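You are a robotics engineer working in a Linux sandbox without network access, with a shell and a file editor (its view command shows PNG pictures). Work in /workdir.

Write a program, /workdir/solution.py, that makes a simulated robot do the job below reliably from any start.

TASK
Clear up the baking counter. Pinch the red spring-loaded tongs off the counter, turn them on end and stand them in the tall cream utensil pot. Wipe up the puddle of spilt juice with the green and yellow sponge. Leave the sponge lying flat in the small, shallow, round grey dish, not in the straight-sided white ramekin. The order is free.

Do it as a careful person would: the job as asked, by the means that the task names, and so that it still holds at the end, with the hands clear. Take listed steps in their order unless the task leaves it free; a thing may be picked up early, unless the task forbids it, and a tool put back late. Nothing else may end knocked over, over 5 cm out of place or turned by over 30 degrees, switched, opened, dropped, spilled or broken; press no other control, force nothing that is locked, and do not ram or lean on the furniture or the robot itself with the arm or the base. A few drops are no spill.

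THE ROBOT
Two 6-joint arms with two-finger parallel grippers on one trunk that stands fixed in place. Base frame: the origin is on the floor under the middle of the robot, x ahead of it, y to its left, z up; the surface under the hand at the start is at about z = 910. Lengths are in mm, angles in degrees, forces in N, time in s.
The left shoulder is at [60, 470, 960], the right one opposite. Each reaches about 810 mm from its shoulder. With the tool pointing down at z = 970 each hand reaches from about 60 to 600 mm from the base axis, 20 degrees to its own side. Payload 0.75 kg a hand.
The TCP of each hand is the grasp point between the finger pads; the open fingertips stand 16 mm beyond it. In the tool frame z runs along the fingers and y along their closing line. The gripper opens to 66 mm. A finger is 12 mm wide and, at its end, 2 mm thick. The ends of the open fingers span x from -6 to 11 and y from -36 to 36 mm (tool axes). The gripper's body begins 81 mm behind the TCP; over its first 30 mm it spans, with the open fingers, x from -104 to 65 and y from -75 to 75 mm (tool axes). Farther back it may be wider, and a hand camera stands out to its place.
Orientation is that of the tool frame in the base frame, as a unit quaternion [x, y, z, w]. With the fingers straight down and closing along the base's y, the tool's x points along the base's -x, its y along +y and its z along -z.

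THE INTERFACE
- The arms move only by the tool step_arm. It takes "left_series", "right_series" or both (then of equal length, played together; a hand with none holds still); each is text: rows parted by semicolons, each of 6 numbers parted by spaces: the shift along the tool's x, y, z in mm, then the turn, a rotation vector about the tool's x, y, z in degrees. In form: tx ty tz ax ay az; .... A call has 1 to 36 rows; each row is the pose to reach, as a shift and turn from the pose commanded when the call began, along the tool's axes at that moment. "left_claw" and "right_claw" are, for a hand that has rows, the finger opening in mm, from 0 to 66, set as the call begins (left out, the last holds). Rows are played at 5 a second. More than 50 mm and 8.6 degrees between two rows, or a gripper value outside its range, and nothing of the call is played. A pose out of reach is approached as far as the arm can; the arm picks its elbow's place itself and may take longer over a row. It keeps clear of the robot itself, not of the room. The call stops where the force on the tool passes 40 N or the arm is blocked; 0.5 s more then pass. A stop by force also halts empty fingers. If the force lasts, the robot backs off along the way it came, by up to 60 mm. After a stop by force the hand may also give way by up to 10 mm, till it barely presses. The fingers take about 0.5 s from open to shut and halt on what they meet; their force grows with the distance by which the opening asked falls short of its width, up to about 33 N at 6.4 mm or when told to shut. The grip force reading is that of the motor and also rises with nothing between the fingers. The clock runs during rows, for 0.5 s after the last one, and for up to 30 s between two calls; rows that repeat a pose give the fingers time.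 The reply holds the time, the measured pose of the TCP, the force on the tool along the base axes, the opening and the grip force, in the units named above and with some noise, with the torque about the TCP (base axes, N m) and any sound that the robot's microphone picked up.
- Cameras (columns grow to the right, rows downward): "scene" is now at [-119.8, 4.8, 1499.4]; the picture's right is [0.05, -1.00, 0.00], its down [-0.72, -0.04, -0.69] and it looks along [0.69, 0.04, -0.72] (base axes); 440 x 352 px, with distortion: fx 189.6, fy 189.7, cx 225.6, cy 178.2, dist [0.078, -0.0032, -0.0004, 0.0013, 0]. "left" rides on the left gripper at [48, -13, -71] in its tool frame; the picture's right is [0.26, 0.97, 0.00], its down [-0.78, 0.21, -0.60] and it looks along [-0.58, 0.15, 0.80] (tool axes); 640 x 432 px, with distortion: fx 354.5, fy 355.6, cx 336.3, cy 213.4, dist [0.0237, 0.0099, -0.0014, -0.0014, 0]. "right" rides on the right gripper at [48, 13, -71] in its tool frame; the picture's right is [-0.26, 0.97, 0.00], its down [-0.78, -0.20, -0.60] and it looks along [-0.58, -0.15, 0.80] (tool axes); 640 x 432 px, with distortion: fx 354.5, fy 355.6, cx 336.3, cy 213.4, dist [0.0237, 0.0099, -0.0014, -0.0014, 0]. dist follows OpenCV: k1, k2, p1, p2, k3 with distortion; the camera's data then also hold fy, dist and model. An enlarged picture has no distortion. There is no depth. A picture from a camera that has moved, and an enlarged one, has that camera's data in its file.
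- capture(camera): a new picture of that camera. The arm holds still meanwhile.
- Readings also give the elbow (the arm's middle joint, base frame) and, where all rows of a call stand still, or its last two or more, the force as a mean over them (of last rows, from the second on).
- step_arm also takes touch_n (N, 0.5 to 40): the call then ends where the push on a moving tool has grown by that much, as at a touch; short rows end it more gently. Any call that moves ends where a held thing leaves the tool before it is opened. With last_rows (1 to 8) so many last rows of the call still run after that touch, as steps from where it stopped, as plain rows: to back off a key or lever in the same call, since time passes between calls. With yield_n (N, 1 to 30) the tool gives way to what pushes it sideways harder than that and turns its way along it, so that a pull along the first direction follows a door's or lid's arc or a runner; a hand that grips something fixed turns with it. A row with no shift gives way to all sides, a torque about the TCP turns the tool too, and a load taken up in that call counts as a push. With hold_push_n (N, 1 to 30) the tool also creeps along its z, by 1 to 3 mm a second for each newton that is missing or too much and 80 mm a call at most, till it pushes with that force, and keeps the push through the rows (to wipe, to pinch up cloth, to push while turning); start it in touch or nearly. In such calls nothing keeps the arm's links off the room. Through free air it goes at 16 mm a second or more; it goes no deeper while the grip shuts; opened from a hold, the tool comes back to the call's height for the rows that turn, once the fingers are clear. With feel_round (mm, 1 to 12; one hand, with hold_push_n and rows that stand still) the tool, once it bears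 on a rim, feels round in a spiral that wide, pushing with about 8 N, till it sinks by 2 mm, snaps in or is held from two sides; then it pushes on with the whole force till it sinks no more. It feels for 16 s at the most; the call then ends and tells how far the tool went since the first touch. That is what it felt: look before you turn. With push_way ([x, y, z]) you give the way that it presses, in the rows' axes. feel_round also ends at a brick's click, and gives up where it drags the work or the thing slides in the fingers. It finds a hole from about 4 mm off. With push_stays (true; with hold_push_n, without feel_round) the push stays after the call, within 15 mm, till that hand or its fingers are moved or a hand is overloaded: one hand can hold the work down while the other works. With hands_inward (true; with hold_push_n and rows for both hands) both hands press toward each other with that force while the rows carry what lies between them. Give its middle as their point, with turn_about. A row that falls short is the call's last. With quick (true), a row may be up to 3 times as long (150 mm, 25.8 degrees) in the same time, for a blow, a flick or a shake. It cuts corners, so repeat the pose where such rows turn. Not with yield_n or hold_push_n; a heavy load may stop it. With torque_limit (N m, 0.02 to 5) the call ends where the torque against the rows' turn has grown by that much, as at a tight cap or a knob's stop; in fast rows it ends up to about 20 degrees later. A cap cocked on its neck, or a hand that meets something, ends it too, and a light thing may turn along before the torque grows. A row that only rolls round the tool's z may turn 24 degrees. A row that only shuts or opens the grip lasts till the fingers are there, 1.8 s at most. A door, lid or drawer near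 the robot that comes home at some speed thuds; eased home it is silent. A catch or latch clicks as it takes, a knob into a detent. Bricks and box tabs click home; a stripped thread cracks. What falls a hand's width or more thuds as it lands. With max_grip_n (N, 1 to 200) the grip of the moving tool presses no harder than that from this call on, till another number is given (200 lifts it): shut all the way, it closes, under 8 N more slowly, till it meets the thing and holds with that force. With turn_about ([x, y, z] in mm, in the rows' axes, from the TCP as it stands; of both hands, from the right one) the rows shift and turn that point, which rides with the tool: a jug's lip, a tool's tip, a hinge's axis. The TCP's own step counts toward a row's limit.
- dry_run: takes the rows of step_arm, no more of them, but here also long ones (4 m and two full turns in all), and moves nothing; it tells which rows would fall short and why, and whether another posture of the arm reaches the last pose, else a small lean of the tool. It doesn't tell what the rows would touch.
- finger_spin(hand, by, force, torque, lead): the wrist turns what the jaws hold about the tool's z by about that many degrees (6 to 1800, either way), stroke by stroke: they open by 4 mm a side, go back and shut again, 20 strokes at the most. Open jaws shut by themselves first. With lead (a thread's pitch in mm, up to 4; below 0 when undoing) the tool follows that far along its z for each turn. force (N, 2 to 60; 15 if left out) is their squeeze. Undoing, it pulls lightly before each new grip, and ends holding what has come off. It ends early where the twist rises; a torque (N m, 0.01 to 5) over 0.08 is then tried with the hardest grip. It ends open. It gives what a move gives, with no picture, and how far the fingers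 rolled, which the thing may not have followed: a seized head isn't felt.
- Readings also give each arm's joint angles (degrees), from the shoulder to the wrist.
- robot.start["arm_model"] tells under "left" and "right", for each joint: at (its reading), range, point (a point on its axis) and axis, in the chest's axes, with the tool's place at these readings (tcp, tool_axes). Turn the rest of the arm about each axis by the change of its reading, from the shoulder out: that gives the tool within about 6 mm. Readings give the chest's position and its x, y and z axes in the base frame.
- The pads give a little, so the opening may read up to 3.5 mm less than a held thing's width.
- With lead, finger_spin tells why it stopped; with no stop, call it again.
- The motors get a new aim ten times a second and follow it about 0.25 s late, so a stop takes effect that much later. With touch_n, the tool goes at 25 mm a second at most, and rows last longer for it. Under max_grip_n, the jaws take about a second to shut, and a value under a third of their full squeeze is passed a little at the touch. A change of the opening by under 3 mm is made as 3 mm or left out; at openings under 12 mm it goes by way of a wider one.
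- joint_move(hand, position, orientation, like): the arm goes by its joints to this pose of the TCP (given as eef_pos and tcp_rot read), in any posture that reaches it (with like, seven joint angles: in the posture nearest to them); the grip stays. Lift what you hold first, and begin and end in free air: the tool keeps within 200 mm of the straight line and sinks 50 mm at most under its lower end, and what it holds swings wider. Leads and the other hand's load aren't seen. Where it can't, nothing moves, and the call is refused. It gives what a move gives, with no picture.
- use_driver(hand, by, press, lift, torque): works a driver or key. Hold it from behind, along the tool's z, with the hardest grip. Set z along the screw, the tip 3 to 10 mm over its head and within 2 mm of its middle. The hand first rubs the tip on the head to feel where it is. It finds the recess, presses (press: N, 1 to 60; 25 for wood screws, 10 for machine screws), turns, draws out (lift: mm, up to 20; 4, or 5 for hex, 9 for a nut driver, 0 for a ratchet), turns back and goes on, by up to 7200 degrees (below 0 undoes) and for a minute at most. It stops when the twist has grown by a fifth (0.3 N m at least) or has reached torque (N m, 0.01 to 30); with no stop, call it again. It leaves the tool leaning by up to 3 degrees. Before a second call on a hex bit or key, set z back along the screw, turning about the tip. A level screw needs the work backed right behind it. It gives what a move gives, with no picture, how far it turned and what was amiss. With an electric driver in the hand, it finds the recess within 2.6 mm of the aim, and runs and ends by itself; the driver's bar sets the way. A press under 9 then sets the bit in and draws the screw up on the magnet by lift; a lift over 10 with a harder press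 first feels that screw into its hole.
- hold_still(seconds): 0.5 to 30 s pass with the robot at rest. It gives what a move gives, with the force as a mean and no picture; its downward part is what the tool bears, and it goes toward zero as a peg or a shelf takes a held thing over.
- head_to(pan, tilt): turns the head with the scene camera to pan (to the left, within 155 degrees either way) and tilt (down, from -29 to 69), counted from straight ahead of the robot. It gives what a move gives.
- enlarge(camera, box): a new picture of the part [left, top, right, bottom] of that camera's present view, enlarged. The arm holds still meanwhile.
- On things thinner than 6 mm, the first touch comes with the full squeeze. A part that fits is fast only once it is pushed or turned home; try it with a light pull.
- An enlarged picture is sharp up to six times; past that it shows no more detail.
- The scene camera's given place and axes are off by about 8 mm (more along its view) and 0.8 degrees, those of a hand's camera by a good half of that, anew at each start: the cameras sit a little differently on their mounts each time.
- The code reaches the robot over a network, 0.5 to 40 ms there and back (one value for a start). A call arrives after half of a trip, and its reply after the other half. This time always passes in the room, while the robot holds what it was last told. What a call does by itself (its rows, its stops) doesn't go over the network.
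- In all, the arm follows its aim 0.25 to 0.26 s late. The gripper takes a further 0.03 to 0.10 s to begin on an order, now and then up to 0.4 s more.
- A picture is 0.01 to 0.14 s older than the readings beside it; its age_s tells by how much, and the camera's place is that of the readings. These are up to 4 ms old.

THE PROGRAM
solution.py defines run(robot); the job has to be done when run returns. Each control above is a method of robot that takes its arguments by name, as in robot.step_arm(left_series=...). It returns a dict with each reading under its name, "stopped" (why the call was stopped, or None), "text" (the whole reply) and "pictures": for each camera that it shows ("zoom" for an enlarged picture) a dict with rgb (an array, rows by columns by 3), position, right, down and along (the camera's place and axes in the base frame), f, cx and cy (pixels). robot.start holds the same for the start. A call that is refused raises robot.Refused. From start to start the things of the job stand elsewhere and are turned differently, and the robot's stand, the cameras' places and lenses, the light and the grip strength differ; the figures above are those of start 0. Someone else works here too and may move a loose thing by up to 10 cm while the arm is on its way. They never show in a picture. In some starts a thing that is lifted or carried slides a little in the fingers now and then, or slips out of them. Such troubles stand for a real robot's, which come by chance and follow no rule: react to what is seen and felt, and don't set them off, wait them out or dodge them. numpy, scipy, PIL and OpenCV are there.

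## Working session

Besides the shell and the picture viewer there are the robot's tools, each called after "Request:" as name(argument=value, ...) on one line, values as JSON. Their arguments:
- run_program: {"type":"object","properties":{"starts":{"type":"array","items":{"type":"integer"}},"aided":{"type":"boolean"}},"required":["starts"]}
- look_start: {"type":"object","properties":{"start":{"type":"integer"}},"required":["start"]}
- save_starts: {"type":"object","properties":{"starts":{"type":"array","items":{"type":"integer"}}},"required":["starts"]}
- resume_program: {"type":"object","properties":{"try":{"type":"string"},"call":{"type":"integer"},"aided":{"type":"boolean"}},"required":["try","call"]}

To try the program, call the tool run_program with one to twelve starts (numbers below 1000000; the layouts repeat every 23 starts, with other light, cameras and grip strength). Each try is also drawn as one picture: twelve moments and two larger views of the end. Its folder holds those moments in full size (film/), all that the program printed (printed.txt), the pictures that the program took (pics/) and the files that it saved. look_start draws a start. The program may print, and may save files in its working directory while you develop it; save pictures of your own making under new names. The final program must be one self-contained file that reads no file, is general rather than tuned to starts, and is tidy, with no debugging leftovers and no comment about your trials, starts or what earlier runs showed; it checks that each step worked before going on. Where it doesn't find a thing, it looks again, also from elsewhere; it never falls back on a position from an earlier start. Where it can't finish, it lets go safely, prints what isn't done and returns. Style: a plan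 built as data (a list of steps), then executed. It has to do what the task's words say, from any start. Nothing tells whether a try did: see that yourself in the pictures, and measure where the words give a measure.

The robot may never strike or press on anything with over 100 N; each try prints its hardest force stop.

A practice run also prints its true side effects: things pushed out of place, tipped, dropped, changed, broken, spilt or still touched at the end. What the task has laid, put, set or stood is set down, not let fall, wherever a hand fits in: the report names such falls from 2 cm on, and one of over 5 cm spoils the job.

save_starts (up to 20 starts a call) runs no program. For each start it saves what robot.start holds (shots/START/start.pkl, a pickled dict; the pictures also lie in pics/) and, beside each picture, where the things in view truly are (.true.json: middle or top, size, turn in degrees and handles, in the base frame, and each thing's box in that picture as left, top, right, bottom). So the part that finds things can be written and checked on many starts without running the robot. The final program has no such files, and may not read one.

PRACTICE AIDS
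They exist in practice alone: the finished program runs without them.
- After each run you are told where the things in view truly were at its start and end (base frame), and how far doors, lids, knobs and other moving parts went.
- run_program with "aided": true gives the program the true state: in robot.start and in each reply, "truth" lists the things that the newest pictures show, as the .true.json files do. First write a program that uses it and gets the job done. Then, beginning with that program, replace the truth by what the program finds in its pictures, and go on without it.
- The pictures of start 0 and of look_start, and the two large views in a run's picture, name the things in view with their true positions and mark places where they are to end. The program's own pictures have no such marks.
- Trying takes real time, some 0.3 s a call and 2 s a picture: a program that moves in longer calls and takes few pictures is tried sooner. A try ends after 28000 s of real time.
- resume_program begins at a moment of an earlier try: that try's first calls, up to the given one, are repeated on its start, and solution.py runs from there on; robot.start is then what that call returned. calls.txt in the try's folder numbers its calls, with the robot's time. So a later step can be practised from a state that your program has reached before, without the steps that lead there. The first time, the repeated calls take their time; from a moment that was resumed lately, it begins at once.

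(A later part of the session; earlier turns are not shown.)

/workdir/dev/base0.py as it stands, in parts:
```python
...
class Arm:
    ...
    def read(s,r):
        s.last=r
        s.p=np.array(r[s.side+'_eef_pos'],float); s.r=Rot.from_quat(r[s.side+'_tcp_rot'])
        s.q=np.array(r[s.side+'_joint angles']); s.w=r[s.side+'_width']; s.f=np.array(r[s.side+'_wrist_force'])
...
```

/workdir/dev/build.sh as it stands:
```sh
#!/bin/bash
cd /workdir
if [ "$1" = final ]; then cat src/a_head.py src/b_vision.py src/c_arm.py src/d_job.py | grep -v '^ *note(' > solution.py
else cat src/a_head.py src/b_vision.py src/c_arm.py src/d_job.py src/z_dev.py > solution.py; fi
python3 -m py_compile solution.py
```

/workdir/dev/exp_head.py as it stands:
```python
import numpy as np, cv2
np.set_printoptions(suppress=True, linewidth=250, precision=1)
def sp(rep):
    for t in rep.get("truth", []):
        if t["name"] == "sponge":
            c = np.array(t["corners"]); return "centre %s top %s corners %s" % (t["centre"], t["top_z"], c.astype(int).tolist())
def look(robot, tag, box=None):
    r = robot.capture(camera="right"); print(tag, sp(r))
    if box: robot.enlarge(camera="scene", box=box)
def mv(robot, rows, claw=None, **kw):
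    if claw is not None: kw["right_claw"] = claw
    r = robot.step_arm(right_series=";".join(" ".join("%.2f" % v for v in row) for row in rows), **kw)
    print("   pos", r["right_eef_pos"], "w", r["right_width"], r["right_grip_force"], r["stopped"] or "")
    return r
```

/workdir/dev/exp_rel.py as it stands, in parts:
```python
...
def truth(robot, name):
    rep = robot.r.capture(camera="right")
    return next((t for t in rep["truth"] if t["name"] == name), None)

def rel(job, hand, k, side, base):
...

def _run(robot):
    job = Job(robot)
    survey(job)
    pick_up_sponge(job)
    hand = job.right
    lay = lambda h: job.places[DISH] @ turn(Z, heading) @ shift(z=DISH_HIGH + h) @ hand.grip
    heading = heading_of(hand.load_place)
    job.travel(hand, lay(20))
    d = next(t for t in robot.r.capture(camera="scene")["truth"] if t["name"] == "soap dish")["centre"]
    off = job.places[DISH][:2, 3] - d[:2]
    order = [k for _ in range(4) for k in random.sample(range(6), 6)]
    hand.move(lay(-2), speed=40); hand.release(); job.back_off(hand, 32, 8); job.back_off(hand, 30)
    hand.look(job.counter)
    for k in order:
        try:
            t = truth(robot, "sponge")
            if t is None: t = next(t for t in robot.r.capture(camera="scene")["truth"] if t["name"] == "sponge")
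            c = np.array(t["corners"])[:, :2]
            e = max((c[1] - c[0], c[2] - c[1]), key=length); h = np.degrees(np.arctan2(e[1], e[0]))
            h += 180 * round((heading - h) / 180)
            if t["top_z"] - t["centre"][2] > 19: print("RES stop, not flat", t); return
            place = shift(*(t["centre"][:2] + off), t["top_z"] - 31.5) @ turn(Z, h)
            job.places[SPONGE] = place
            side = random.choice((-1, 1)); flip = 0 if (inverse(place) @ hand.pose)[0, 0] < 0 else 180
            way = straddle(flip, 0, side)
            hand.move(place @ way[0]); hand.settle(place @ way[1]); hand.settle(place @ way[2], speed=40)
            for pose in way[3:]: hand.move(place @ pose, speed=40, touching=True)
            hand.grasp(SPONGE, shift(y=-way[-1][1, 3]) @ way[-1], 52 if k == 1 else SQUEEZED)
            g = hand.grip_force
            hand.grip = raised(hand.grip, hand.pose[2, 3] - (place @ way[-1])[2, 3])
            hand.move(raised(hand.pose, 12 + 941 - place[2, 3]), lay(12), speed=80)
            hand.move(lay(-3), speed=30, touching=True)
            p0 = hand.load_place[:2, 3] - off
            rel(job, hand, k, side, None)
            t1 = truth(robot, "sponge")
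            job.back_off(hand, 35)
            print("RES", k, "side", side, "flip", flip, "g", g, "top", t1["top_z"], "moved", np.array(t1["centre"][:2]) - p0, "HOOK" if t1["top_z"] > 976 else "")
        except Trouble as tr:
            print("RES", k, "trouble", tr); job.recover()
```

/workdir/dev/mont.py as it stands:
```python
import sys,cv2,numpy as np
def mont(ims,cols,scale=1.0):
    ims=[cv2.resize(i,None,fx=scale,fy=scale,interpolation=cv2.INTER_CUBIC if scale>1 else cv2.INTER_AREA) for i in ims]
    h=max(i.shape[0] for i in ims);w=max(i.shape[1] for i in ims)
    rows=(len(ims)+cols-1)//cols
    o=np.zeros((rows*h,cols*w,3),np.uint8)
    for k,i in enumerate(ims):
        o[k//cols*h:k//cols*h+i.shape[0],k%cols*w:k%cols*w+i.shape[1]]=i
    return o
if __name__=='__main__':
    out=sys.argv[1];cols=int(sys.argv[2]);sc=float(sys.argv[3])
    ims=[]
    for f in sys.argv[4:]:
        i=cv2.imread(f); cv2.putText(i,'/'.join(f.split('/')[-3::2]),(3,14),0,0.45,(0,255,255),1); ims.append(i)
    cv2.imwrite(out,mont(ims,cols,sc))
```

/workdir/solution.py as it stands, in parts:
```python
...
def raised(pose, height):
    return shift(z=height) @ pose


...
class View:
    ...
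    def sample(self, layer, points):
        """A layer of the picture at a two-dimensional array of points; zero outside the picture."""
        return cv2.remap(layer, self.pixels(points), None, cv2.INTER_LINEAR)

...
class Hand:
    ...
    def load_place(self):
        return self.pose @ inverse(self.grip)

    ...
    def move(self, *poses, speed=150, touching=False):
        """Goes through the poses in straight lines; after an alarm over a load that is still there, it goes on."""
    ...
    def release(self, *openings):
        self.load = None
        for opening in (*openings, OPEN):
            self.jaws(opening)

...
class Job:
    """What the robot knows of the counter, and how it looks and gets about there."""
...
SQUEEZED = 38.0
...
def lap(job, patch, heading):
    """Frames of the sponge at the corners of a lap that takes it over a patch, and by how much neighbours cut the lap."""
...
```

Request:
run_program(starts=[1,4,6,3], aided=true)

```text
start 1: the program ran to its end; ended at 88 s after 62 calls; force stops 0; side effects: cubby sponge is still touched; cubby sponge was laid on the spill, not wiped over it; picture: runs/022_start1/film.png
truly, at the start (base frame, mm): tongs middle [293.0, 231.0, 925.0], turned -125.0 degrees; utensil pot middle [421.0, 14.0, 975.0], turned 68.0 degrees; sponge middle [450.0, -120.0, 926.0]; soap dish middle [450.0, -262.0, 926.0], turned -106.0 degrees; egg steamer lid middle [426.0, -630.0, 1024.0], turned to -0.0 degrees (shut 0.0, open 95.0); egg steamer switch middle [327.0, -618.0, 937.0], turned to 0.0 degrees (shut 0.0, open 16.0); egg steamer middle [431.0, -630.0, 949.0], turned -90.0 degrees; orange half middle [575.0, -425.0, 931.0], turned -90.0 degrees; stand mixer beater middle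 [660.0, 450.0, 1041.0], turned to 0.0 degrees (shut 0.0, open 180.0); mixer bowl middle [660.0, 432.0, 1026.0], turned -90.0 degrees; orange half middle [595.0, -345.0, 931.0], turned -90.0 degrees; flat plate middle [605.0, -390.0, 912.0], turned -90.0 degrees; juice glass middle [630.0, -560.0, 953.0], turned -90.0 degrees; orange half middle [650.0, -400.0, 931.0], turned -90.0 degrees; egg middle [568.0, -212.0, 934.0], turned -176.0 degrees; stand mixer head middle [741.0, 450.0, 1196.0], turned to -0.0 degrees (shut 0.0, open 50.0)
truly, at the end (base frame, mm): tongs middle [293.0, 231.0, 925.0], turned -125.0 degrees; utensil pot middle [421.0, 14.0, 975.0], turned 68.0 degrees; sponge middle [446.0, -263.0, 999.0]; soap dish middle [450.0, -262.0, 926.0], turned -106.0 degrees; egg middle [568.0, -212.0, 934.0], turned -176.0 degrees; egg middle [567.0, -155.0, 934.0], turned 147.0 degrees; orange half middle [595.0, -345.0, 931.0], turned -90.0 degrees; egg dish middle [585.0, -181.0, 921.0], turned -90.0 degrees; egg middle [618.0, -215.0, 934.0], turned 158.0 degrees; egg middle [618.0, -153.0, 934.0], turned 160.0 degrees; orange half middle [575.0, -425.0, 931.0], turned -90.0 degrees; flat plate middle [605.0, -390.0, 912.0], turned -90.0 degrees; orange half middle [650.0, -400.0, 931.0], turned -90.0 degrees; scone ring drawer middle [457.0, -290.0, 755.0], slid to 0.0 (shut 0.0, open 359.0); wooden spoon middle [540.0, 0.0, 913.0], turned 75.0 degrees; ramekin middle [740.0, -180.0, 935.0], turned -90.0 degrees
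truly, parts that move: egg steamer lid turns from 0 (shut) to 95 (open) degrees: -0 at the start, -0 to -0 on the way, -0 at the end; egg steamer switch turns from 0 (shut) to 16 (open) degrees: 0 at the start, 0 to 0 on the way, 0 at the end; stand mixer beater turns from 0 (shut) to 180 (open) degrees: 0 at the start, 0 to 0 on the way, 0 at the end; stand mixer head turns from 0 (shut) to 50 (open) degrees: -0 at the start, -0 to -0 on the way, -0 at the end; kitchen scale tare button slides from 0 (shut) to 2 (open) mm: -0 at the start, -0 to -0 on the way, -0 at the end; scone ring drawer slides from 0 (shut) to 359 (open) mm: 0 at the start, 0 to 0 on the way, 0 at the end
...............................................................................................................................................................................................................................................................................................................................................................................................................................................................................................................................................................................................................................................................................................................................................................................................................................................................................................................................................................................................................................................................................................................................................................................................................................................................................................................................................................................................................................................................................................................................................................................................................................................................................................................................................................................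....................................................................................................................................................................................................................................................................................................................................................................................................................................................................................................................................................................................................................................................................................................................................................................................................................

start 4: the program ran to its end; ended at 122 s after 86 calls; force stops 0; side effects: cubby sponge is still touched; cubby sponge was laid on the spill, not wiped over it; picture: runs/022_start4/film.png
truly, at the start (base frame, mm): tongs middle [373.0, 159.0, 925.0], turned -160.0 degrees; utensil pot middle [361.0, -32.0, 975.0], turned -164.0 degrees; sponge middle [500.0, -170.0, 926.0]; soap dish middle [367.0, -333.0, 926.0], turned -122.0 degrees; stand mixer beater middle [710.0, 400.0, 1041.0], turned to 0.0 degrees (shut 0.0, open 180.0); egg middle [618.0, -262.0, 934.0], turned -176.0 degrees; mixer bowl middle [710.0, 382.0, 1026.0], turned -90.0 degrees; egg middle [617.0, -205.0, 934.0], turned 147.0 degrees
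truly, at the end (base frame, mm): tongs middle [373.0, 159.0, 925.0], turned -160.0 degrees; utensil pot middle [361.0, -32.0, 975.0], turned -164.0 degrees; sponge middle [359.0, -349.0, 989.0]; soap dish middle [367.0, -333.0, 926.0], turned -122.0 degrees; egg middle [618.0, -262.0, 934.0], turned -176.0 degrees; orange half middle [645.0, -395.0, 931.0], turned -90.0 degrees; orange half middle [625.0, -475.0, 931.0], turned -90.0 degrees; scone ring drawer middle [507.0, -340.0, 755.0], slid to 0.0 (shut 0.0, open 359.0); egg middle [617.0, -205.0, 934.0], turned 147.0 degrees; egg dish middle [635.0, -231.0, 921.0], turned -90.0 degrees; flat plate middle [655.0, -440.0, 912.0], turned -90.0 degrees; egg steamer switch middle [377.0, -668.0, 937.0], turned to 0.0 degrees (shut 0.0, open 16.0); egg middle [668.0, -265.0, 934.0], turned 158.0 degrees; egg steamer lid middle [476.0, -680.0, 1024.0], turned to -0.0 degrees (shut 0.0, open 95.0); egg steamer middle [481.0, -680.0, 949.0], turned -90.0 degrees; egg middle [668.0, -203.0, 934.0], turned 160.0 degrees
truly, parts that move: stand mixer beater turns from 0 (shut) to 180 (open) degrees: 0 at the start, 0 to 0 on the way, 0 at the end; kitchen scale tare button slides from 0 (shut) to 2 (open) mm: -0 at the start, -0 to -0 on the way, -0 at the end; scone ring drawer slides from 0 (shut) to 359 (open) mm: 0 at the start, 0 to 0 on the way, 0 at the end; egg steamer switch turns from 0 (shut) to 16 (open) degrees: 0 at the start, 0 to 0 on the way, 0 at the end; egg steamer lid turns from 0 (shut) to 95 (open) degrees: -0 at the start, -0 to -0 on the way, -0 at the end
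................................................................................................................................................................................................................................................................................................................................................................................................................................................................................................................................................................................................................................................................................................................................................................................................................................................................................................................................................................................................................................................................................................................................................................................................................................................................................................................................................................................................................................................................................................................................................................................................................................................................................................................................................................................................................................................................................................................................................................................................................................................................................................................................................................................................................................................................................................................................................................................................................................................................................................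...................................................................................................

start 6: the program ran to its end; ended at 36 s after 26 calls; force stops 0; side effects: cubby sponge is still touched; cubby sponge was laid on the spill, not wiped over it; picture: runs/022_start6/film.png
truly, at the start (base frame, mm): tongs middle [380.0, 89.0, 925.0], turned -163.0 degrees; utensil pot middle [450.0, -50.0, 975.0], turned -90.0 degrees; sponge middle [499.0, -182.0, 926.0]; soap dish middle [411.0, -359.0, 926.0], turned 132.0 degrees; stand mixer beater middle [710.0, 400.0, 1041.0], turned to 0.0 degrees (shut 0.0, open 180.0); mixer bowl middle [710.0, 382.0, 1026.0], turned -90.0 degrees
truly, at the end (base frame, mm): tongs middle [380.0, 89.0, 925.0], turned -163.0 degrees; utensil pot middle [450.0, -50.0, 975.0], turned -90.0 degrees; sponge middle [414.0, -372.0, 999.0]; soap dish middle [411.0, -359.0, 926.0], turned 132.0 degrees; egg middle [618.0, -262.0, 934.0], turned -176.0 degrees; orange half middle [645.0, -395.0, 931.0], turned -90.0 degrees; orange half middle [625.0, -475.0, 931.0], turned -90.0 degrees; flat plate middle [655.0, -440.0, 912.0], turned -90.0 degrees; egg middle [617.0, -205.0, 934.0], turned 147.0 degrees; egg dish middle [635.0, -231.0, 921.0], turned -90.0 degrees; scone ring drawer middle [507.0, -340.0, 755.0], slid to 0.0 (shut 0.0, open 359.0); egg middle [668.0, -265.0, 934.0], turned 158.0 degrees; egg steamer switch middle [377.0, -668.0, 937.0], turned to 0.0 degrees (shut 0.0, open 16.0); egg steamer lid middle [476.0, -680.0, 1024.0], turned to -0.0 degrees (shut 0.0, open 95.0); orange half middle [700.0, -450.0, 931.0], turned -90.0 degrees; egg steamer middle [481.0, -680.0, 949.0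], turned -90.0 degrees
truly, parts that move: stand mixer beater turns from 0 (shut) to 180 (open) degrees: 0 at the start, 0 to 0 on the way, 0 at the end; scone ring drawer slides from 0 (shut) to 359 (open) mm: 0 at the start, 0 to 0 on the way, 0 at the end; egg steamer switch turns from 0 (shut) to 16 (open) degrees: 0 at the start, 0 to 0 on the way, 0 at the end; egg steamer lid turns from 0 (shut) to 95 (open) degrees: -0 at the start, -0 to -0 on the way, -0 at the end
...........................................................................................................................................................................................................................................................................................................................................................................................................................................................................................................................................................................................................................................................................................................................................................................................................................................................................................................................................................................................................................................................................................................................................................................................................................................................................................................................................................................................................................................................................................................................................................................................................................................................................................................................................................................................................................................................................................................................................................................................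........................................................................................................................................................................................................................................................................................................................................................................................................................................................................................................................................................................................................

start 3: the program ran to its end; ended at 180 s after 128 calls; force stops 0; side effects: cubby sponge is still touched; cubby sponge was laid on the spill, not wiped over it; picture: runs/022_start3/film.png
truly, at the start (base frame, mm): tongs middle [420.0, 325.0, 925.0], turned -116.0 degrees; utensil pot middle [394.0, 48.0, 975.0], turned 10.0 degrees; sponge middle [496.0, -161.0, 926.0]; soap dish middle [379.0, -270.0, 926.0], turned -79.0 degrees; egg steamer lid middle [476.0, -580.0, 1024.0], turned to -0.0 degrees (shut 0.0, open 95.0); egg steamer switch middle [377.0, -568.0, 937.0], turned to 0.0 degrees (shut 0.0, open 16.0); egg steamer middle [481.0, -580.0, 949.0], turned -90.0 degrees; orange half middle [625.0, -375.0, 931.0], turned -90.0 degrees; stand mixer beater middle [710.0, 500.0, 1041.0], turned to 0.0 degrees (shut 0.0, open 180.0); mixer bowl middle [710.0, 482.0, 1026.0], turned -90.0 degrees; juice glass middle [680.0, -510.0, 953.0], turned -90.0 degrees
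truly, at the end (base frame, mm): tongs middle [420.0, 325.0, 925.0], turned -116.0 degrees; utensil pot middle [394.0, 48.0, 975.0], turned 10.0 degrees; sponge middle [367.0, -269.0, 1019.0]; soap dish middle [379.0, -270.0, 926.0], turned -78.0 degrees; egg middle [618.0, -162.0, 934.0], turned -176.0 degrees; orange half middle [645.0, -295.0, 931.0], turned -90.0 degrees; orange half middle [625.0, -375.0, 931.0], turned -90.0 degrees; egg middle [617.0, -105.0, 934.0], turned 147.0 degrees; egg steamer switch middle [377.0, -568.0, 937.0], turned to 0.0 degrees (shut 0.0, open 16.0); scone ring drawer middle [507.0, -240.0, 755.0], slid to 0.0 (shut 0.0, open 359.0); flat plate middle [655.0, -340.0, 912.0], turned -90.0 degrees; egg dish middle [635.0, -131.0, 921.0], turned -90.0 degrees; egg steamer lid middle [476.0, -580.0, 1024.0], turned to -0.0 degrees (shut 0.0, open 95.0); egg middle [668.0, -165.0, 934.0], turned 158.0 degrees; egg steamer middle [481.0, -580.0, 949.0], turned -90.0 degrees; egg middle [668.0, -103.0, 934.0], turned 160.0 degrees
truly, parts that move: egg steamer lid turns from 0 (shut) to 95 (open) degrees: -0 at the start, -0 to -0 on the way, -0 at the end; egg steamer switch turns from 0 (shut) to 16 (open) degrees: 0 at the start, 0 to 0 on the way, 0 at the end; stand mixer beater turns from 0 (shut) to 180 (open) degrees: 0 at the start, 0 to 0 on the way, 0 at the end; scone ring drawer slides from 0 (shut) to 359 (open) mm: 0 at the start, 0 to 0 on the way, 0 at the end
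................................................................................................................................................................................................................................................................................................................................................................................................................................................................................................................................................................................................................................................................................................................................................................................................................................................................................................................................................................................................................................................................................................................................................................................................................................................................................................................................................................................................................................................................................................................................................................................................................................................................................................................................................................................................................................................................................................................................................................................................................................................................................................................................................................................................................................................................................................................................................................................................................................................................................................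...................................................................................................
```

```bash
cd /workdir; for d in runs/022_start*; do echo $d; grep -c RES $d/printed.txt; grep 'Error\|stop\|trouble' $d/printed.txt | cut -c1-200; done; cat runs/022_start*/printed.txt | grep RES | awk '{n[$2]++; if(/HOOK/){h[$2]++}} END{for(k in n) print k, n[k], h[k]+0}' | sort; grep HOOK runs/022_start*/printed.txt | cut -c10-
```

```text
runs/022_start1
3
RES stop, not flat {'name': 'sponge', 'centre': [446.0, -263.0, 999.0], 'corners': [[486.0, -226.0, 1007.0], [422.0, -212.0, 1001.0], [405.0, -300.0, 991.0], [469.0, -313.0, 997.0]], 'top_z': 1027.0}
runs/022_start3
7
RES stop, not flat {'name': 'sponge', 'centre': [367.0, -269.0, 1019.0], 'corners': [[397.0, -315.0, 1028.0], [396.0, -222.0, 1015.0], [336.0, -224.0, 1010.0], [338.0, -316.0, 1023.0]], 'top_z': 1042.
runs/022_start4
5
RES stop, not flat {'name': 'sponge', 'centre': [359.0, -349.0, 989.0], 'corners': [[392.0, -393.0, 999.0], [392.0, -305.0, 981.0], [326.0, -306.0, 978.0], [327.0, -393.0, 996.0]], 'top_z': 1020.0}
runs/022_start6
1
RES stop, not flat {'name': 'sponge', 'centre': [414.0, -372.0, 999.0], 'corners': [[451.0, -330.0, 999.0], [386.0, -324.0, 1002.0], [378.0, -413.0, 999.0], [443.0, -419.0, 996.0]], 'top_z': 1025.0}
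0 2 0
1 3 0
2 2 1
3 1 1
4 2 1
5 2 2
stop, 4 0
start1/printed.txt:RES 2 side -1 flip 180 g 7.6 top 989.0 moved [-2.9 -0.1] HOOK
start3/printed.txt:RES 5 side -1 flip 0 g 7.2 top 981.0 moved [ -1.6 -10. ] HOOK
start3/printed.txt:RES 3 side 1 flip 0 g 7.0 top 1006.0 moved [-5.6  0.3] HOOK
start4/printed.txt:RES 4 side 1 flip 0 g 6.7 top 986.0 moved [-4.6 -1.7] HOOK
start4/printed.txt:RES 5 side -1 flip 0 g 6.5 top 985.0 moved [ -5.7 -12.2] HOOK
```

```bash
cd /workdir && python3 dev/mont.py view/m1.png 4 0.6 $(for s in 1 4 6 3; do ls runs/022_start$s/pics/*_right.png | tail -1; done) $(for s in 1 4 6 3; do ls runs/022_start$s/pics/*_right.png | tail -2 | head -1; done); ls runs/022_start6/film; grep RES runs/022_start*/printed.txt | grep -v stop | cut -c10-
```

```text
00_0s.png
01_1s.png
02_1s.png
03_7s.png
04_13s.png
05_19s.png
06_19s.png
07_25s.png
08_25s.png
09_34s.png
10_34s.png
11_36s.png
start1/printed.txt:RES 1 side 1 flip 180 g 4.1 top 973.0 moved [-1.4 -1.3] 
start1/printed.txt:RES 2 side -1 flip 180 g 7.6 top 989.0 moved [-2.9 -0.1] HOOK
start3/printed.txt:RES 1 side -1 flip 0 g 4.3 top 973.0 moved [-1.9  1. ] 
start3/printed.txt:RES 5 side -1 flip 0 g 7.2 top 981.0 moved [ -1.6 -10. ] HOOK
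start3/printed.txt:RES 2 side 1 flip 0 g 7.0 top 973.0 moved [-0.9 -1.4] 
start3/printed.txt:RES 4 side 1 flip 0 g 7.2 top 973.0 moved [-0.7 -0.6] 
start3/printed.txt:RES 0 side 1 flip 0 g 7.7 top 973.0 moved [0.9 0.3] 
start3/printed.txt:RES 3 side 1 flip 0 g 7.0 top 1006.0 moved [-5.6  0.3] HOOK
start4/printed.txt:RES 0 side -1 flip 0 g 6.8 top 973.0 moved [-0.7 -0.7] 
start4/printed.txt:RES 1 side -1 flip 0 g 3.7 top 973.0 moved [-1.6  1.4] 
start4/printed.txt:RES 4 side 1 flip 0 g 6.7 top 986.0 moved [-4.6 -1.7] HOOK
start4/printed.txt:RES 5 side -1 flip 0 g 6.5 top 985.0 moved [ -5.7 -12.2] HOOK
```

View /workdir/view/m1.png

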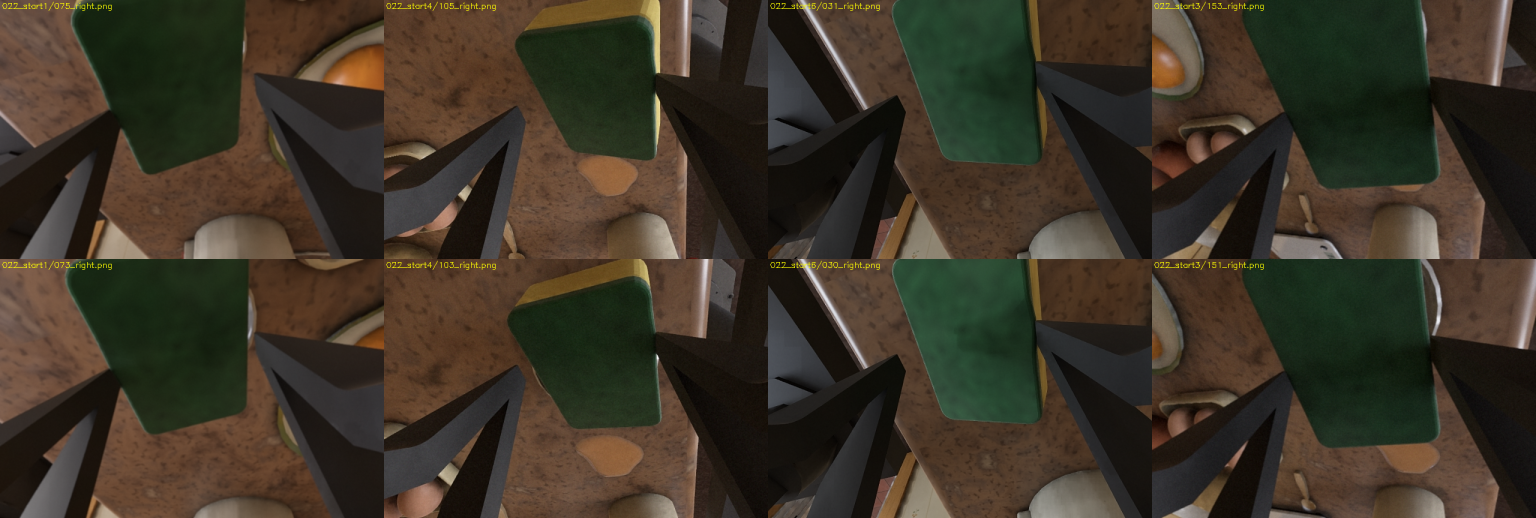

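```bash
cd /workdir && python3 - <<'EOF'
s=open('dev/exp_rel.py').read()
s=s.replace("def _run(robot):\n    job = Job(robot)","SQUEEZED = 52\nHand.check_load = lambda self: None\ndef _run(robot):\n    job = Job(robot)")
s=s.replace("order = [k for _ in range(4) for k in random.sample(range(6), 6)]","order = [k for _ in range(6) for k in (50, 55)]\n    laps = [c @ hand.grip for c in lap(job, job.juice, heading)[0]]")
s=s.replace("52 if k == 1 else SQUEEZED","k")
s=s.replace("hand.move(raised(hand.pose, 12 + 941 - place[2, 3]), lay(12), speed=80)","""hand.move(raised(hand.pose, 20 + 941 - place[2, 3]), raised(laps[0], 50), raised(laps[0], 15))
            for c in laps + laps[:1]: hand.move(raised(c, -5), speed=80, touching=True)
            g = (g, hand.grip_force, hand.width)
            hand.move(raised(hand.pose, 55), lay(20), lay(12))
            t0 = truth(robot, "sponge"); g += (np.array(t0["centre"]) - hand.load_place[:3, 3] + [*off, -16],)""")
s=s.replace("rel(job, hand, k, side, None)","hand.release(); hand.move(raised(hand.pose, 32), speed=25, touching=True)")
s=s.replace('''"RES stop, not flat", t)''','''"RES stop, not flat")''')
open('dev/exp_rel.py','w').write(s)
EOF
sed -i 's/print("\\n" \* 3 + "\." \* 2500)/print(" " * 2500 + ".")/' src/z_dev.py; tail -2 src/z_dev.py; bash dev/build.sh && cat dev/exp_rel.py >> solution.py
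```

```text
        pickle.dump(dict(start=robot.start, log=tap.log), open("log.pkl", "wb"))
        print(" " * 2500 + ".")
```

Request:
run_program(starts=[1,4,6,3], aided=true)

```text
start 1: the program ran to its end; ended at 97 s after 71 calls; force stops 0; side effects: cubby sponge is still touched; picture: runs/023_start1/film.png
truly, at the start (base frame, mm): tongs middle [293.0, 231.0, 925.0], turned -125.0 degrees; utensil pot middle [421.0, 14.0, 975.0], turned 68.0 degrees; sponge middle [450.0, -120.0, 926.0]; soap dish middle [450.0, -262.0, 926.0], turned -106.0 degrees; egg steamer lid middle [426.0, -630.0, 1024.0], turned to -0.0 degrees (shut 0.0, open 95.0); egg steamer switch middle [327.0, -618.0, 937.0], turned to 0.0 degrees (shut 0.0, open 16.0); egg steamer middle [431.0, -630.0, 949.0], turned -90.0 degrees; orange half middle [575.0, -425.0, 931.0], turned -90.0 degrees; stand mixer beater middle [660.0, 450.0, 1041.0], turned to 0.0 degrees (shut 0.0, open 180.0); mixer bowl middle [660.0, 432.0, 1026.0], turned -90.0 degrees; orange half middle [595.0, -345.0, 931.0], turned -90.0 degrees; flat plate middle [605.0, -390.0, 912.0], turned -90.0 degrees; juice glass middle [630.0, -560.0, 953.0], turned -90.0 degrees; orange half middle [650.0, -400.0, 931.0], turned -90.0 degrees; egg middle [568.0, -212.0, 934.0], turned -176.0 degrees; stand mixer head middle [741.0, 450.0, 1196.0], turned to -0.0 degrees (shut 0.0, open 50.0)
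truly, at the end (base frame, mm): tongs middle [293.0, 231.0, 925.0], turned -125.0 degrees; utensil pot middle [421.0, 14.0, 975.0], turned 68.0 degrees; sponge middle [452.0, -266.0, 993.0]; soap dish middle [450.0, -262.0, 926.0], turned -106.0 degrees; egg middle [568.0, -212.0, 934.0], turned -176.0 degrees; egg middle [567.0, -155.0, 934.0], turned 147.0 degrees; orange half middle [595.0, -345.0, 931.0], turned -90.0 degrees; egg dish middle [585.0, -181.0, 921.0], turned -90.0 degrees; egg middle [618.0, -215.0, 934.0], turned 158.0 degrees; egg middle [618.0, -153.0, 934.0], turned 160.0 degrees; orange half middle [575.0, -425.0, 931.0], turned -90.0 degrees; flat plate middle [605.0, -390.0, 912.0], turned -90.0 degrees; orange half middle [650.0, -400.0, 931.0], turned -90.0 degrees; scone ring drawer middle [457.0, -290.0, 755.0], slid to 0.0 (shut 0.0, open 359.0); wooden spoon middle [540.0, 0.0, 913.0], turned 75.0 degrees; ramekin middle [740.0, -180.0, 935.0], turned -90.0 degrees
truly, parts that move: egg steamer lid turns from 0 (shut) to 95 (open) degrees: -0 at the start, -0 to -0 on the way, -0 at the end; egg steamer switch turns from 0 (shut) to 16 (open) degrees: 0 at the start, 0 to 0 on the way, 0 at the end; stand mixer beater turns from 0 (shut) to 180 (open) degrees: 0 at the start, 0 to 0 on the way, 0 at the end; stand mixer head turns from 0 (shut) to 50 (open) degrees: -0 at the start, -0 to -0 on the way, -0 at the end; kitchen scale tare button slides from 0 (shut) to 2 (open) mm: -0 at the start, -0 to -0 on the way, -0 at the end; scone ring drawer slides from 0 (shut) to 359 (open) mm: 0 at the start, 0 to 0 on the way, 0 at the end
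                                                                                                                                                                                                                                                                                                                                                                                                                                                                                                                                                                                                                                                                                                                                                                                                                                                                                                                                                                                                                                                                                                                                                                                                                                                                                                                                                                                                                                                                                                                                                                                                                                                                                                                                                                                                                                                                                                                                                                                                                                                                                                                                                                                                                                                                                                                                                                                                                                                                                                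                                                                                                  .

start 4: the program ran to its end; ended at 35 s after 26 calls; force stops 0; side effects: cubby sponge is still touched; cubby sponge was laid on the spill, not wiped over it; picture: runs/023_start4/film.png
truly, at the start (base frame, mm): tongs middle [373.0, 159.0, 925.0], turned -160.0 degrees; utensil pot middle [361.0, -32.0, 975.0], turned -164.0 degrees; sponge middle [500.0, -170.0, 926.0]; soap dish middle [367.0, -333.0, 926.0], turned -122.0 degrees; stand mixer beater middle [710.0, 400.0, 1041.0], turned to 0.0 degrees (shut 0.0, open 180.0); egg middle [618.0, -262.0, 934.0], turned -176.0 degrees; mixer bowl middle [710.0, 382.0, 1026.0], turned -90.0 degrees; egg middle [617.0, -205.0, 934.0], turned 147.0 degrees
truly, at the end (base frame, mm): tongs middle [373.0, 159.0, 925.0], turned -160.0 degrees; utensil pot middle [361.0, -32.0, 975.0], turned -164.0 degrees; sponge middle [372.0, -331.0, 987.0]; soap dish middle [367.0, -333.0, 926.0], turned -122.0 degrees; egg middle [618.0, -262.0, 934.0], turned -176.0 degrees; egg middle [617.0, -205.0, 934.0], turned 147.0 degrees; orange half middle [645.0, -395.0, 931.0], turned -90.0 degrees; scone ring drawer middle [507.0, -340.0, 755.0], slid to 0.0 (shut 0.0, open 359.0); egg dish middle [635.0, -231.0, 921.0], turned -90.0 degrees; egg middle [668.0, -265.0, 934.0], turned 158.0 degrees; flat plate middle [655.0, -440.0, 912.0], turned -90.0 degrees; egg middle [668.0, -203.0, 934.0], turned 160.0 degrees; egg steamer switch middle [377.0, -668.0, 937.0], turned to 0.0 degrees (shut 0.0, open 16.0); egg steamer lid middle [476.0, -680.0, 1024.0], turned to -0.0 degrees (shut 0.0, open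 95.0); orange half middle [700.0, -450.0, 931.0], turned -90.0 degrees; wooden spoon middle [590.0, -50.0, 913.0], turned 75.0 degrees
truly, parts that move: stand mixer beater turns from 0 (shut) to 180 (open) degrees: 0 at the start, 0 to 0 on the way, 0 at the end; kitchen scale tare button slides from 0 (shut) to 2 (open) mm: -0 at the start, -0 to -0 on the way, -0 at the end; scone ring drawer slides from 0 (shut) to 359 (open) mm: 0 at the start, 0 to 0 on the way, 0 at the end; egg steamer switch turns from 0 (shut) to 16 (open) degrees: 0 at the start, 0 to 0 on the way, 0 at the end; egg steamer lid turns from 0 (shut) to 95 (open) degrees: -0 at the start, -0 to -0 on the way, -0 at the end
                                                                                                                                                                                                                                                                                                                                                                                                                                                                                                                                                                                                                                                                                                                                                                                                                                                                                                                                                                                                                                                                                                                                                                                                                                                                                                                                                                                                                                                                                                                                                                                                                                                                                                                                                       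                                                                                                                                                                                                                                                                                                                                                                                                                                                                                                                                                                                                                                                                                                                                                                                                                                           .

start 6: the program ran to its end; ended at 36 s after 26 calls; force stops 0; side effects: cubby sponge was laid on the spill, not wiped over it; picture: runs/023_start6/film.png
truly, at the start (base frame, mm): tongs middle [380.0, 89.0, 925.0], turned -163.0 degrees; utensil pot middle [450.0, -50.0, 975.0], turned -90.0 degrees; sponge middle [499.0, -182.0, 926.0]; soap dish middle [411.0, -359.0, 926.0], turned 132.0 degrees; stand mixer beater middle [710.0, 400.0, 1041.0], turned to 0.0 degrees (shut 0.0, open 180.0); mixer bowl middle [710.0, 382.0, 1026.0], turned -90.0 degrees
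truly, at the end (base frame, mm): tongs middle [380.0, 89.0, 925.0], turned -163.0 degrees; utensil pot middle [450.0, -50.0, 975.0], turned -90.0 degrees; sponge middle [413.0, -356.0, 940.0]; soap dish middle [386.0, -443.0, 926.0], turned 133.0 degrees; egg middle [618.0, -262.0, 934.0], turned -176.0 degrees; orange half middle [645.0, -395.0, 931.0], turned -90.0 degrees; orange half middle [625.0, -475.0, 931.0], turned -90.0 degrees; flat plate middle [655.0, -440.0, 912.0], turned -90.0 degrees; egg middle [617.0, -205.0, 934.0], turned 147.0 degrees; egg dish middle [635.0, -231.0, 921.0], turned -90.0 degrees; scone ring drawer middle [507.0, -340.0, 755.0], slid to 0.0 (shut 0.0, open 359.0); egg middle [668.0, -265.0, 934.0], turned 158.0 degrees; egg steamer switch middle [377.0, -668.0, 937.0], turned to 0.0 degrees (shut 0.0, open 16.0); egg steamer lid middle [476.0, -680.0, 1024.0], turned to -0.0 degrees (shut 0.0, open 95.0); orange half middle [700.0, -450.0, 931.0], turned -90.0 degrees; egg steamer middle [481.0, -680.0, 949.0], turned -90.0 degrees
truly, parts that move: stand mixer beater turns from 0 (shut) to 180 (open) degrees: 0 at the start, 0 to 0 on the way, 0 at the end; scone ring drawer slides from 0 (shut) to 359 (open) mm: 0 at the start, 0 to 0 on the way, 0 at the end; egg steamer switch turns from 0 (shut) to 16 (open) degrees: 0 at the start, 0 to 0 on the way, 0 at the end; egg steamer lid turns from 0 (shut) to 95 (open) degrees: -0 at the start, -0 to -0 on the way, -0 at the end
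                                                                                                                                                                                                                                                                                                                                                                                                                                                                                                                                                                                                                                                                                                                                                                                                                                                                                                                                                                                                                                                                                                                                                                                                                                                                                                                                                                                                                                                                                                                                                                                                                                                                                                                                                                                                                                                                                                                                                                                                                                                                                                                                                                                                                                                                                                                                                                                                                                                                                                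                                                                                                  .

start 3: the program ran to its end; ended at 36 s after 27 calls; force stops 0; side effects: cubby sponge is still touched; cubby sponge was laid on the spill, not wiped over it; picture: runs/023_start3/film.png
truly, at the start (base frame, mm): tongs middle [420.0, 325.0, 925.0], turned -116.0 degrees; utensil pot middle [394.0, 48.0, 975.0], turned 10.0 degrees; sponge middle [496.0, -161.0, 926.0]; soap dish middle [379.0, -270.0, 926.0], turned -79.0 degrees; egg steamer lid middle [476.0, -580.0, 1024.0], turned to -0.0 degrees (shut 0.0, open 95.0); egg steamer switch middle [377.0, -568.0, 937.0], turned to 0.0 degrees (shut 0.0, open 16.0); egg steamer middle [481.0, -580.0, 949.0], turned -90.0 degrees; orange half middle [625.0, -375.0, 931.0], turned -90.0 degrees; stand mixer beater middle [710.0, 500.0, 1041.0], turned to 0.0 degrees (shut 0.0, open 180.0); mixer bowl middle [710.0, 482.0, 1026.0], turned -90.0 degrees; juice glass middle [680.0, -510.0, 953.0], turned -90.0 degrees
truly, at the end (base frame, mm): tongs middle [420.0, 325.0, 925.0], turned -116.0 degrees; utensil pot middle [394.0, 48.0, 975.0], turned 10.0 degrees; sponge middle [384.0, -267.0, 990.0]; soap dish middle [379.0, -270.0, 926.0], turned -79.0 degrees; egg middle [618.0, -162.0, 934.0], turned -176.0 degrees; orange half middle [645.0, -295.0, 931.0], turned -90.0 degrees; orange half middle [625.0, -375.0, 931.0], turned -90.0 degrees; scone ring drawer middle [507.0, -240.0, 755.0], slid to 0.0 (shut 0.0, open 359.0); egg middle [617.0, -105.0, 934.0], turned 147.0 degrees; flat plate middle [655.0, -340.0, 912.0], turned -90.0 degrees; egg dish middle [635.0, -131.0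, 921.0], turned -90.0 degrees; egg steamer switch middle [377.0, -568.0, 937.0], turned to 0.0 degrees (shut 0.0, open 16.0); egg middle [668.0, -165.0, 934.0], turned 158.0 degrees; egg steamer lid middle [476.0, -580.0, 1024.0], turned to -0.0 degrees (shut 0.0, open 95.0); egg steamer middle [481.0, -580.0, 949.0], turned -90.0 degrees; egg middle [668.0, -103.0, 934.0], turned 160.0 degrees
truly, parts that move: egg steamer lid turns from 0 (shut) to 95 (open) degrees: -0 at the start, -0 to -0 on the way, -0 at the end; egg steamer switch turns from 0 (shut) to 16 (open) degrees: 0 at the start, 0 to 0 on the way, 0 at the end; stand mixer beater turns from 0 (shut) to 180 (open) degrees: 0 at the start, 0 to 0 on the way, 0 at the end; scone ring drawer slides from 0 (shut) to 359 (open) mm: 0 at the start, 0 to 0 on the way, 0 at the end
                                                                                                                                                                                                                                                                                                                                                                                                                                                                                                                                                                                                                                                                                                                                                                                                                                                                                                                                                                                                                                                                                                                                                                                                                                                                                                                                                                                                                                                                                                                                                                                                    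                                                                                                                                                                                                                                                                                                                                                                                                                                                                                                                                                                                                                                                                                                                                                                                                                                                                                                                                                                                              .
```

```bash
cd /workdir; grep 'RES\|Error' runs/023_start*/printed.txt | cut -c15- | sed 's/.printed.txt:RES//; s/side//; s/flip//; s/array//; s/\.0//g; s/ \+/ /g'
```

```text
1 50 1 180 g (4.1, 4.6, 51.5, ([-1.9, -0.3, -1.5])) top 979 moved [-3.2 -0.1] HOOK
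1 55 1 180 g (2.9, 2.8, 55.8, ([-2.2, 0.1, 1.3])) top 987 moved [-1.2 -1.3] HOOK
1 stop, not flat
3 stop, not flat
4 stop, not flat
6 stop, not flat
```

```bash
cd /workdir && tail -3 runs/023_start4/calls.txt; cat dev/exp_head.py - > solution.py <<'EOF'
def run(robot):
    box=[300,140,373,199]
    look(robot,"end",box)
    robot.enlarge(camera="right", box=[380,60,540,168])
    robot.enlarge(camera="right", box=[130,120,290,228])
    robot.hold_still(seconds=10)
    look(robot,"later",box)
    robot.enlarge(camera="right", box=[380,60,540,168])
    print(" "*2500)
EOF
```

```text
24 34.7 s step_arm
25 34.7 s capture
26 35.5 s capture
```

Request:
resume_program(try="023_start4", call=26, aided=true)

```text
start 4: the program ran to its end; ended at 46 s after 8 calls; force stops 0; side effects: cubby sponge is still touched; cubby sponge was laid on the spill, not wiped over it; picture: runs/024_start4/film.png
truly, at the start (base frame, mm): tongs middle [373.0, 159.0, 925.0], turned -160.0 degrees; utensil pot middle [361.0, -32.0, 975.0], turned -164.0 degrees; sponge middle [500.0, -170.0, 926.0]; soap dish middle [367.0, -333.0, 926.0], turned -122.0 degrees; stand mixer beater middle [710.0, 400.0, 1041.0], turned to 0.0 degrees (shut 0.0, open 180.0); egg middle [618.0, -262.0, 934.0], turned -176.0 degrees; mixer bowl middle [710.0, 382.0, 1026.0], turned -90.0 degrees; egg middle [617.0, -205.0, 934.0], turned 147.0 degrees
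truly, at the end (base frame, mm): tongs middle [373.0, 159.0, 925.0], turned -160.0 degrees; utensil pot middle [361.0, -32.0, 975.0], turned -164.0 degrees; sponge middle [372.0, -331.0, 990.0]; soap dish middle [367.0, -333.0, 926.0], turned -122.0 degrees; egg middle [618.0, -262.0, 934.0], turned -176.0 degrees; egg middle [617.0, -205.0, 934.0], turned 147.0 degrees; scone ring drawer middle [507.0, -340.0, 755.0], slid to 0.0 (shut 0.0, open 359.0); egg dish middle [635.0, -231.0, 921.0], turned -90.0 degrees; egg middle [668.0, -265.0, 934.0], turned 158.0 degrees; flat plate middle [655.0, -440.0, 912.0], turned -90.0 degrees; egg middle [668.0, -203.0, 934.0], turned 160.0 degrees; egg steamer switch middle [377.0, -668.0, 937.0], turned to 0.0 degrees (shut 0.0, open 16.0); egg steamer lid middle [476.0, -680.0, 1024.0], turned to -0.0 degrees (shut 0.0, open 95.0); wooden spoon middle [590.0, -50.0, 913.0], turned 75.0 degrees; egg steamer middle [481.0, -680.0, 949.0], turned -90.0 degrees; stand mixer beater middle [710.0, 400.0, 1041.0], turned to 0.0 degrees (shut 0.0, open 180.0)
truly, parts that move: stand mixer beater turns from 0 (shut) to 180 (open) degrees: 0 at the start, 0 to 0 on the way, 0 at the end; scone ring drawer slides from 0 (shut) to 359 (open) mm: 0 at the start, 0 to 0 on the way, 0 at the end; egg steamer switch turns from 0 (shut) to 16 (open) degrees: 0 at the start, 0 to 0 on the way, 0 at the end; egg steamer lid turns from 0 (shut) to 95 (open) degrees: -0 at the start, -0 to -0 on the way, -0 at the end
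```

```bash
cd /workdir && grep centre runs/024_start4/printed.txt; python3 dev/mont.py view/m1.png 4 0.62 $(ls runs/024_start4/pics/*.png | tail -7)
```

```text
end centre [372.0, -331.0, 987.0] top 1013.0 corners [[409, -291, 978], [345, -283, 987], [335, -371, 996], [399, -380, 987]]
later centre [372.0, -331.0, 990.0] top 1016.0 corners [[410, -291, 981], [346, -283, 990], [335, -371, 999], [399, -379, 990]]
```

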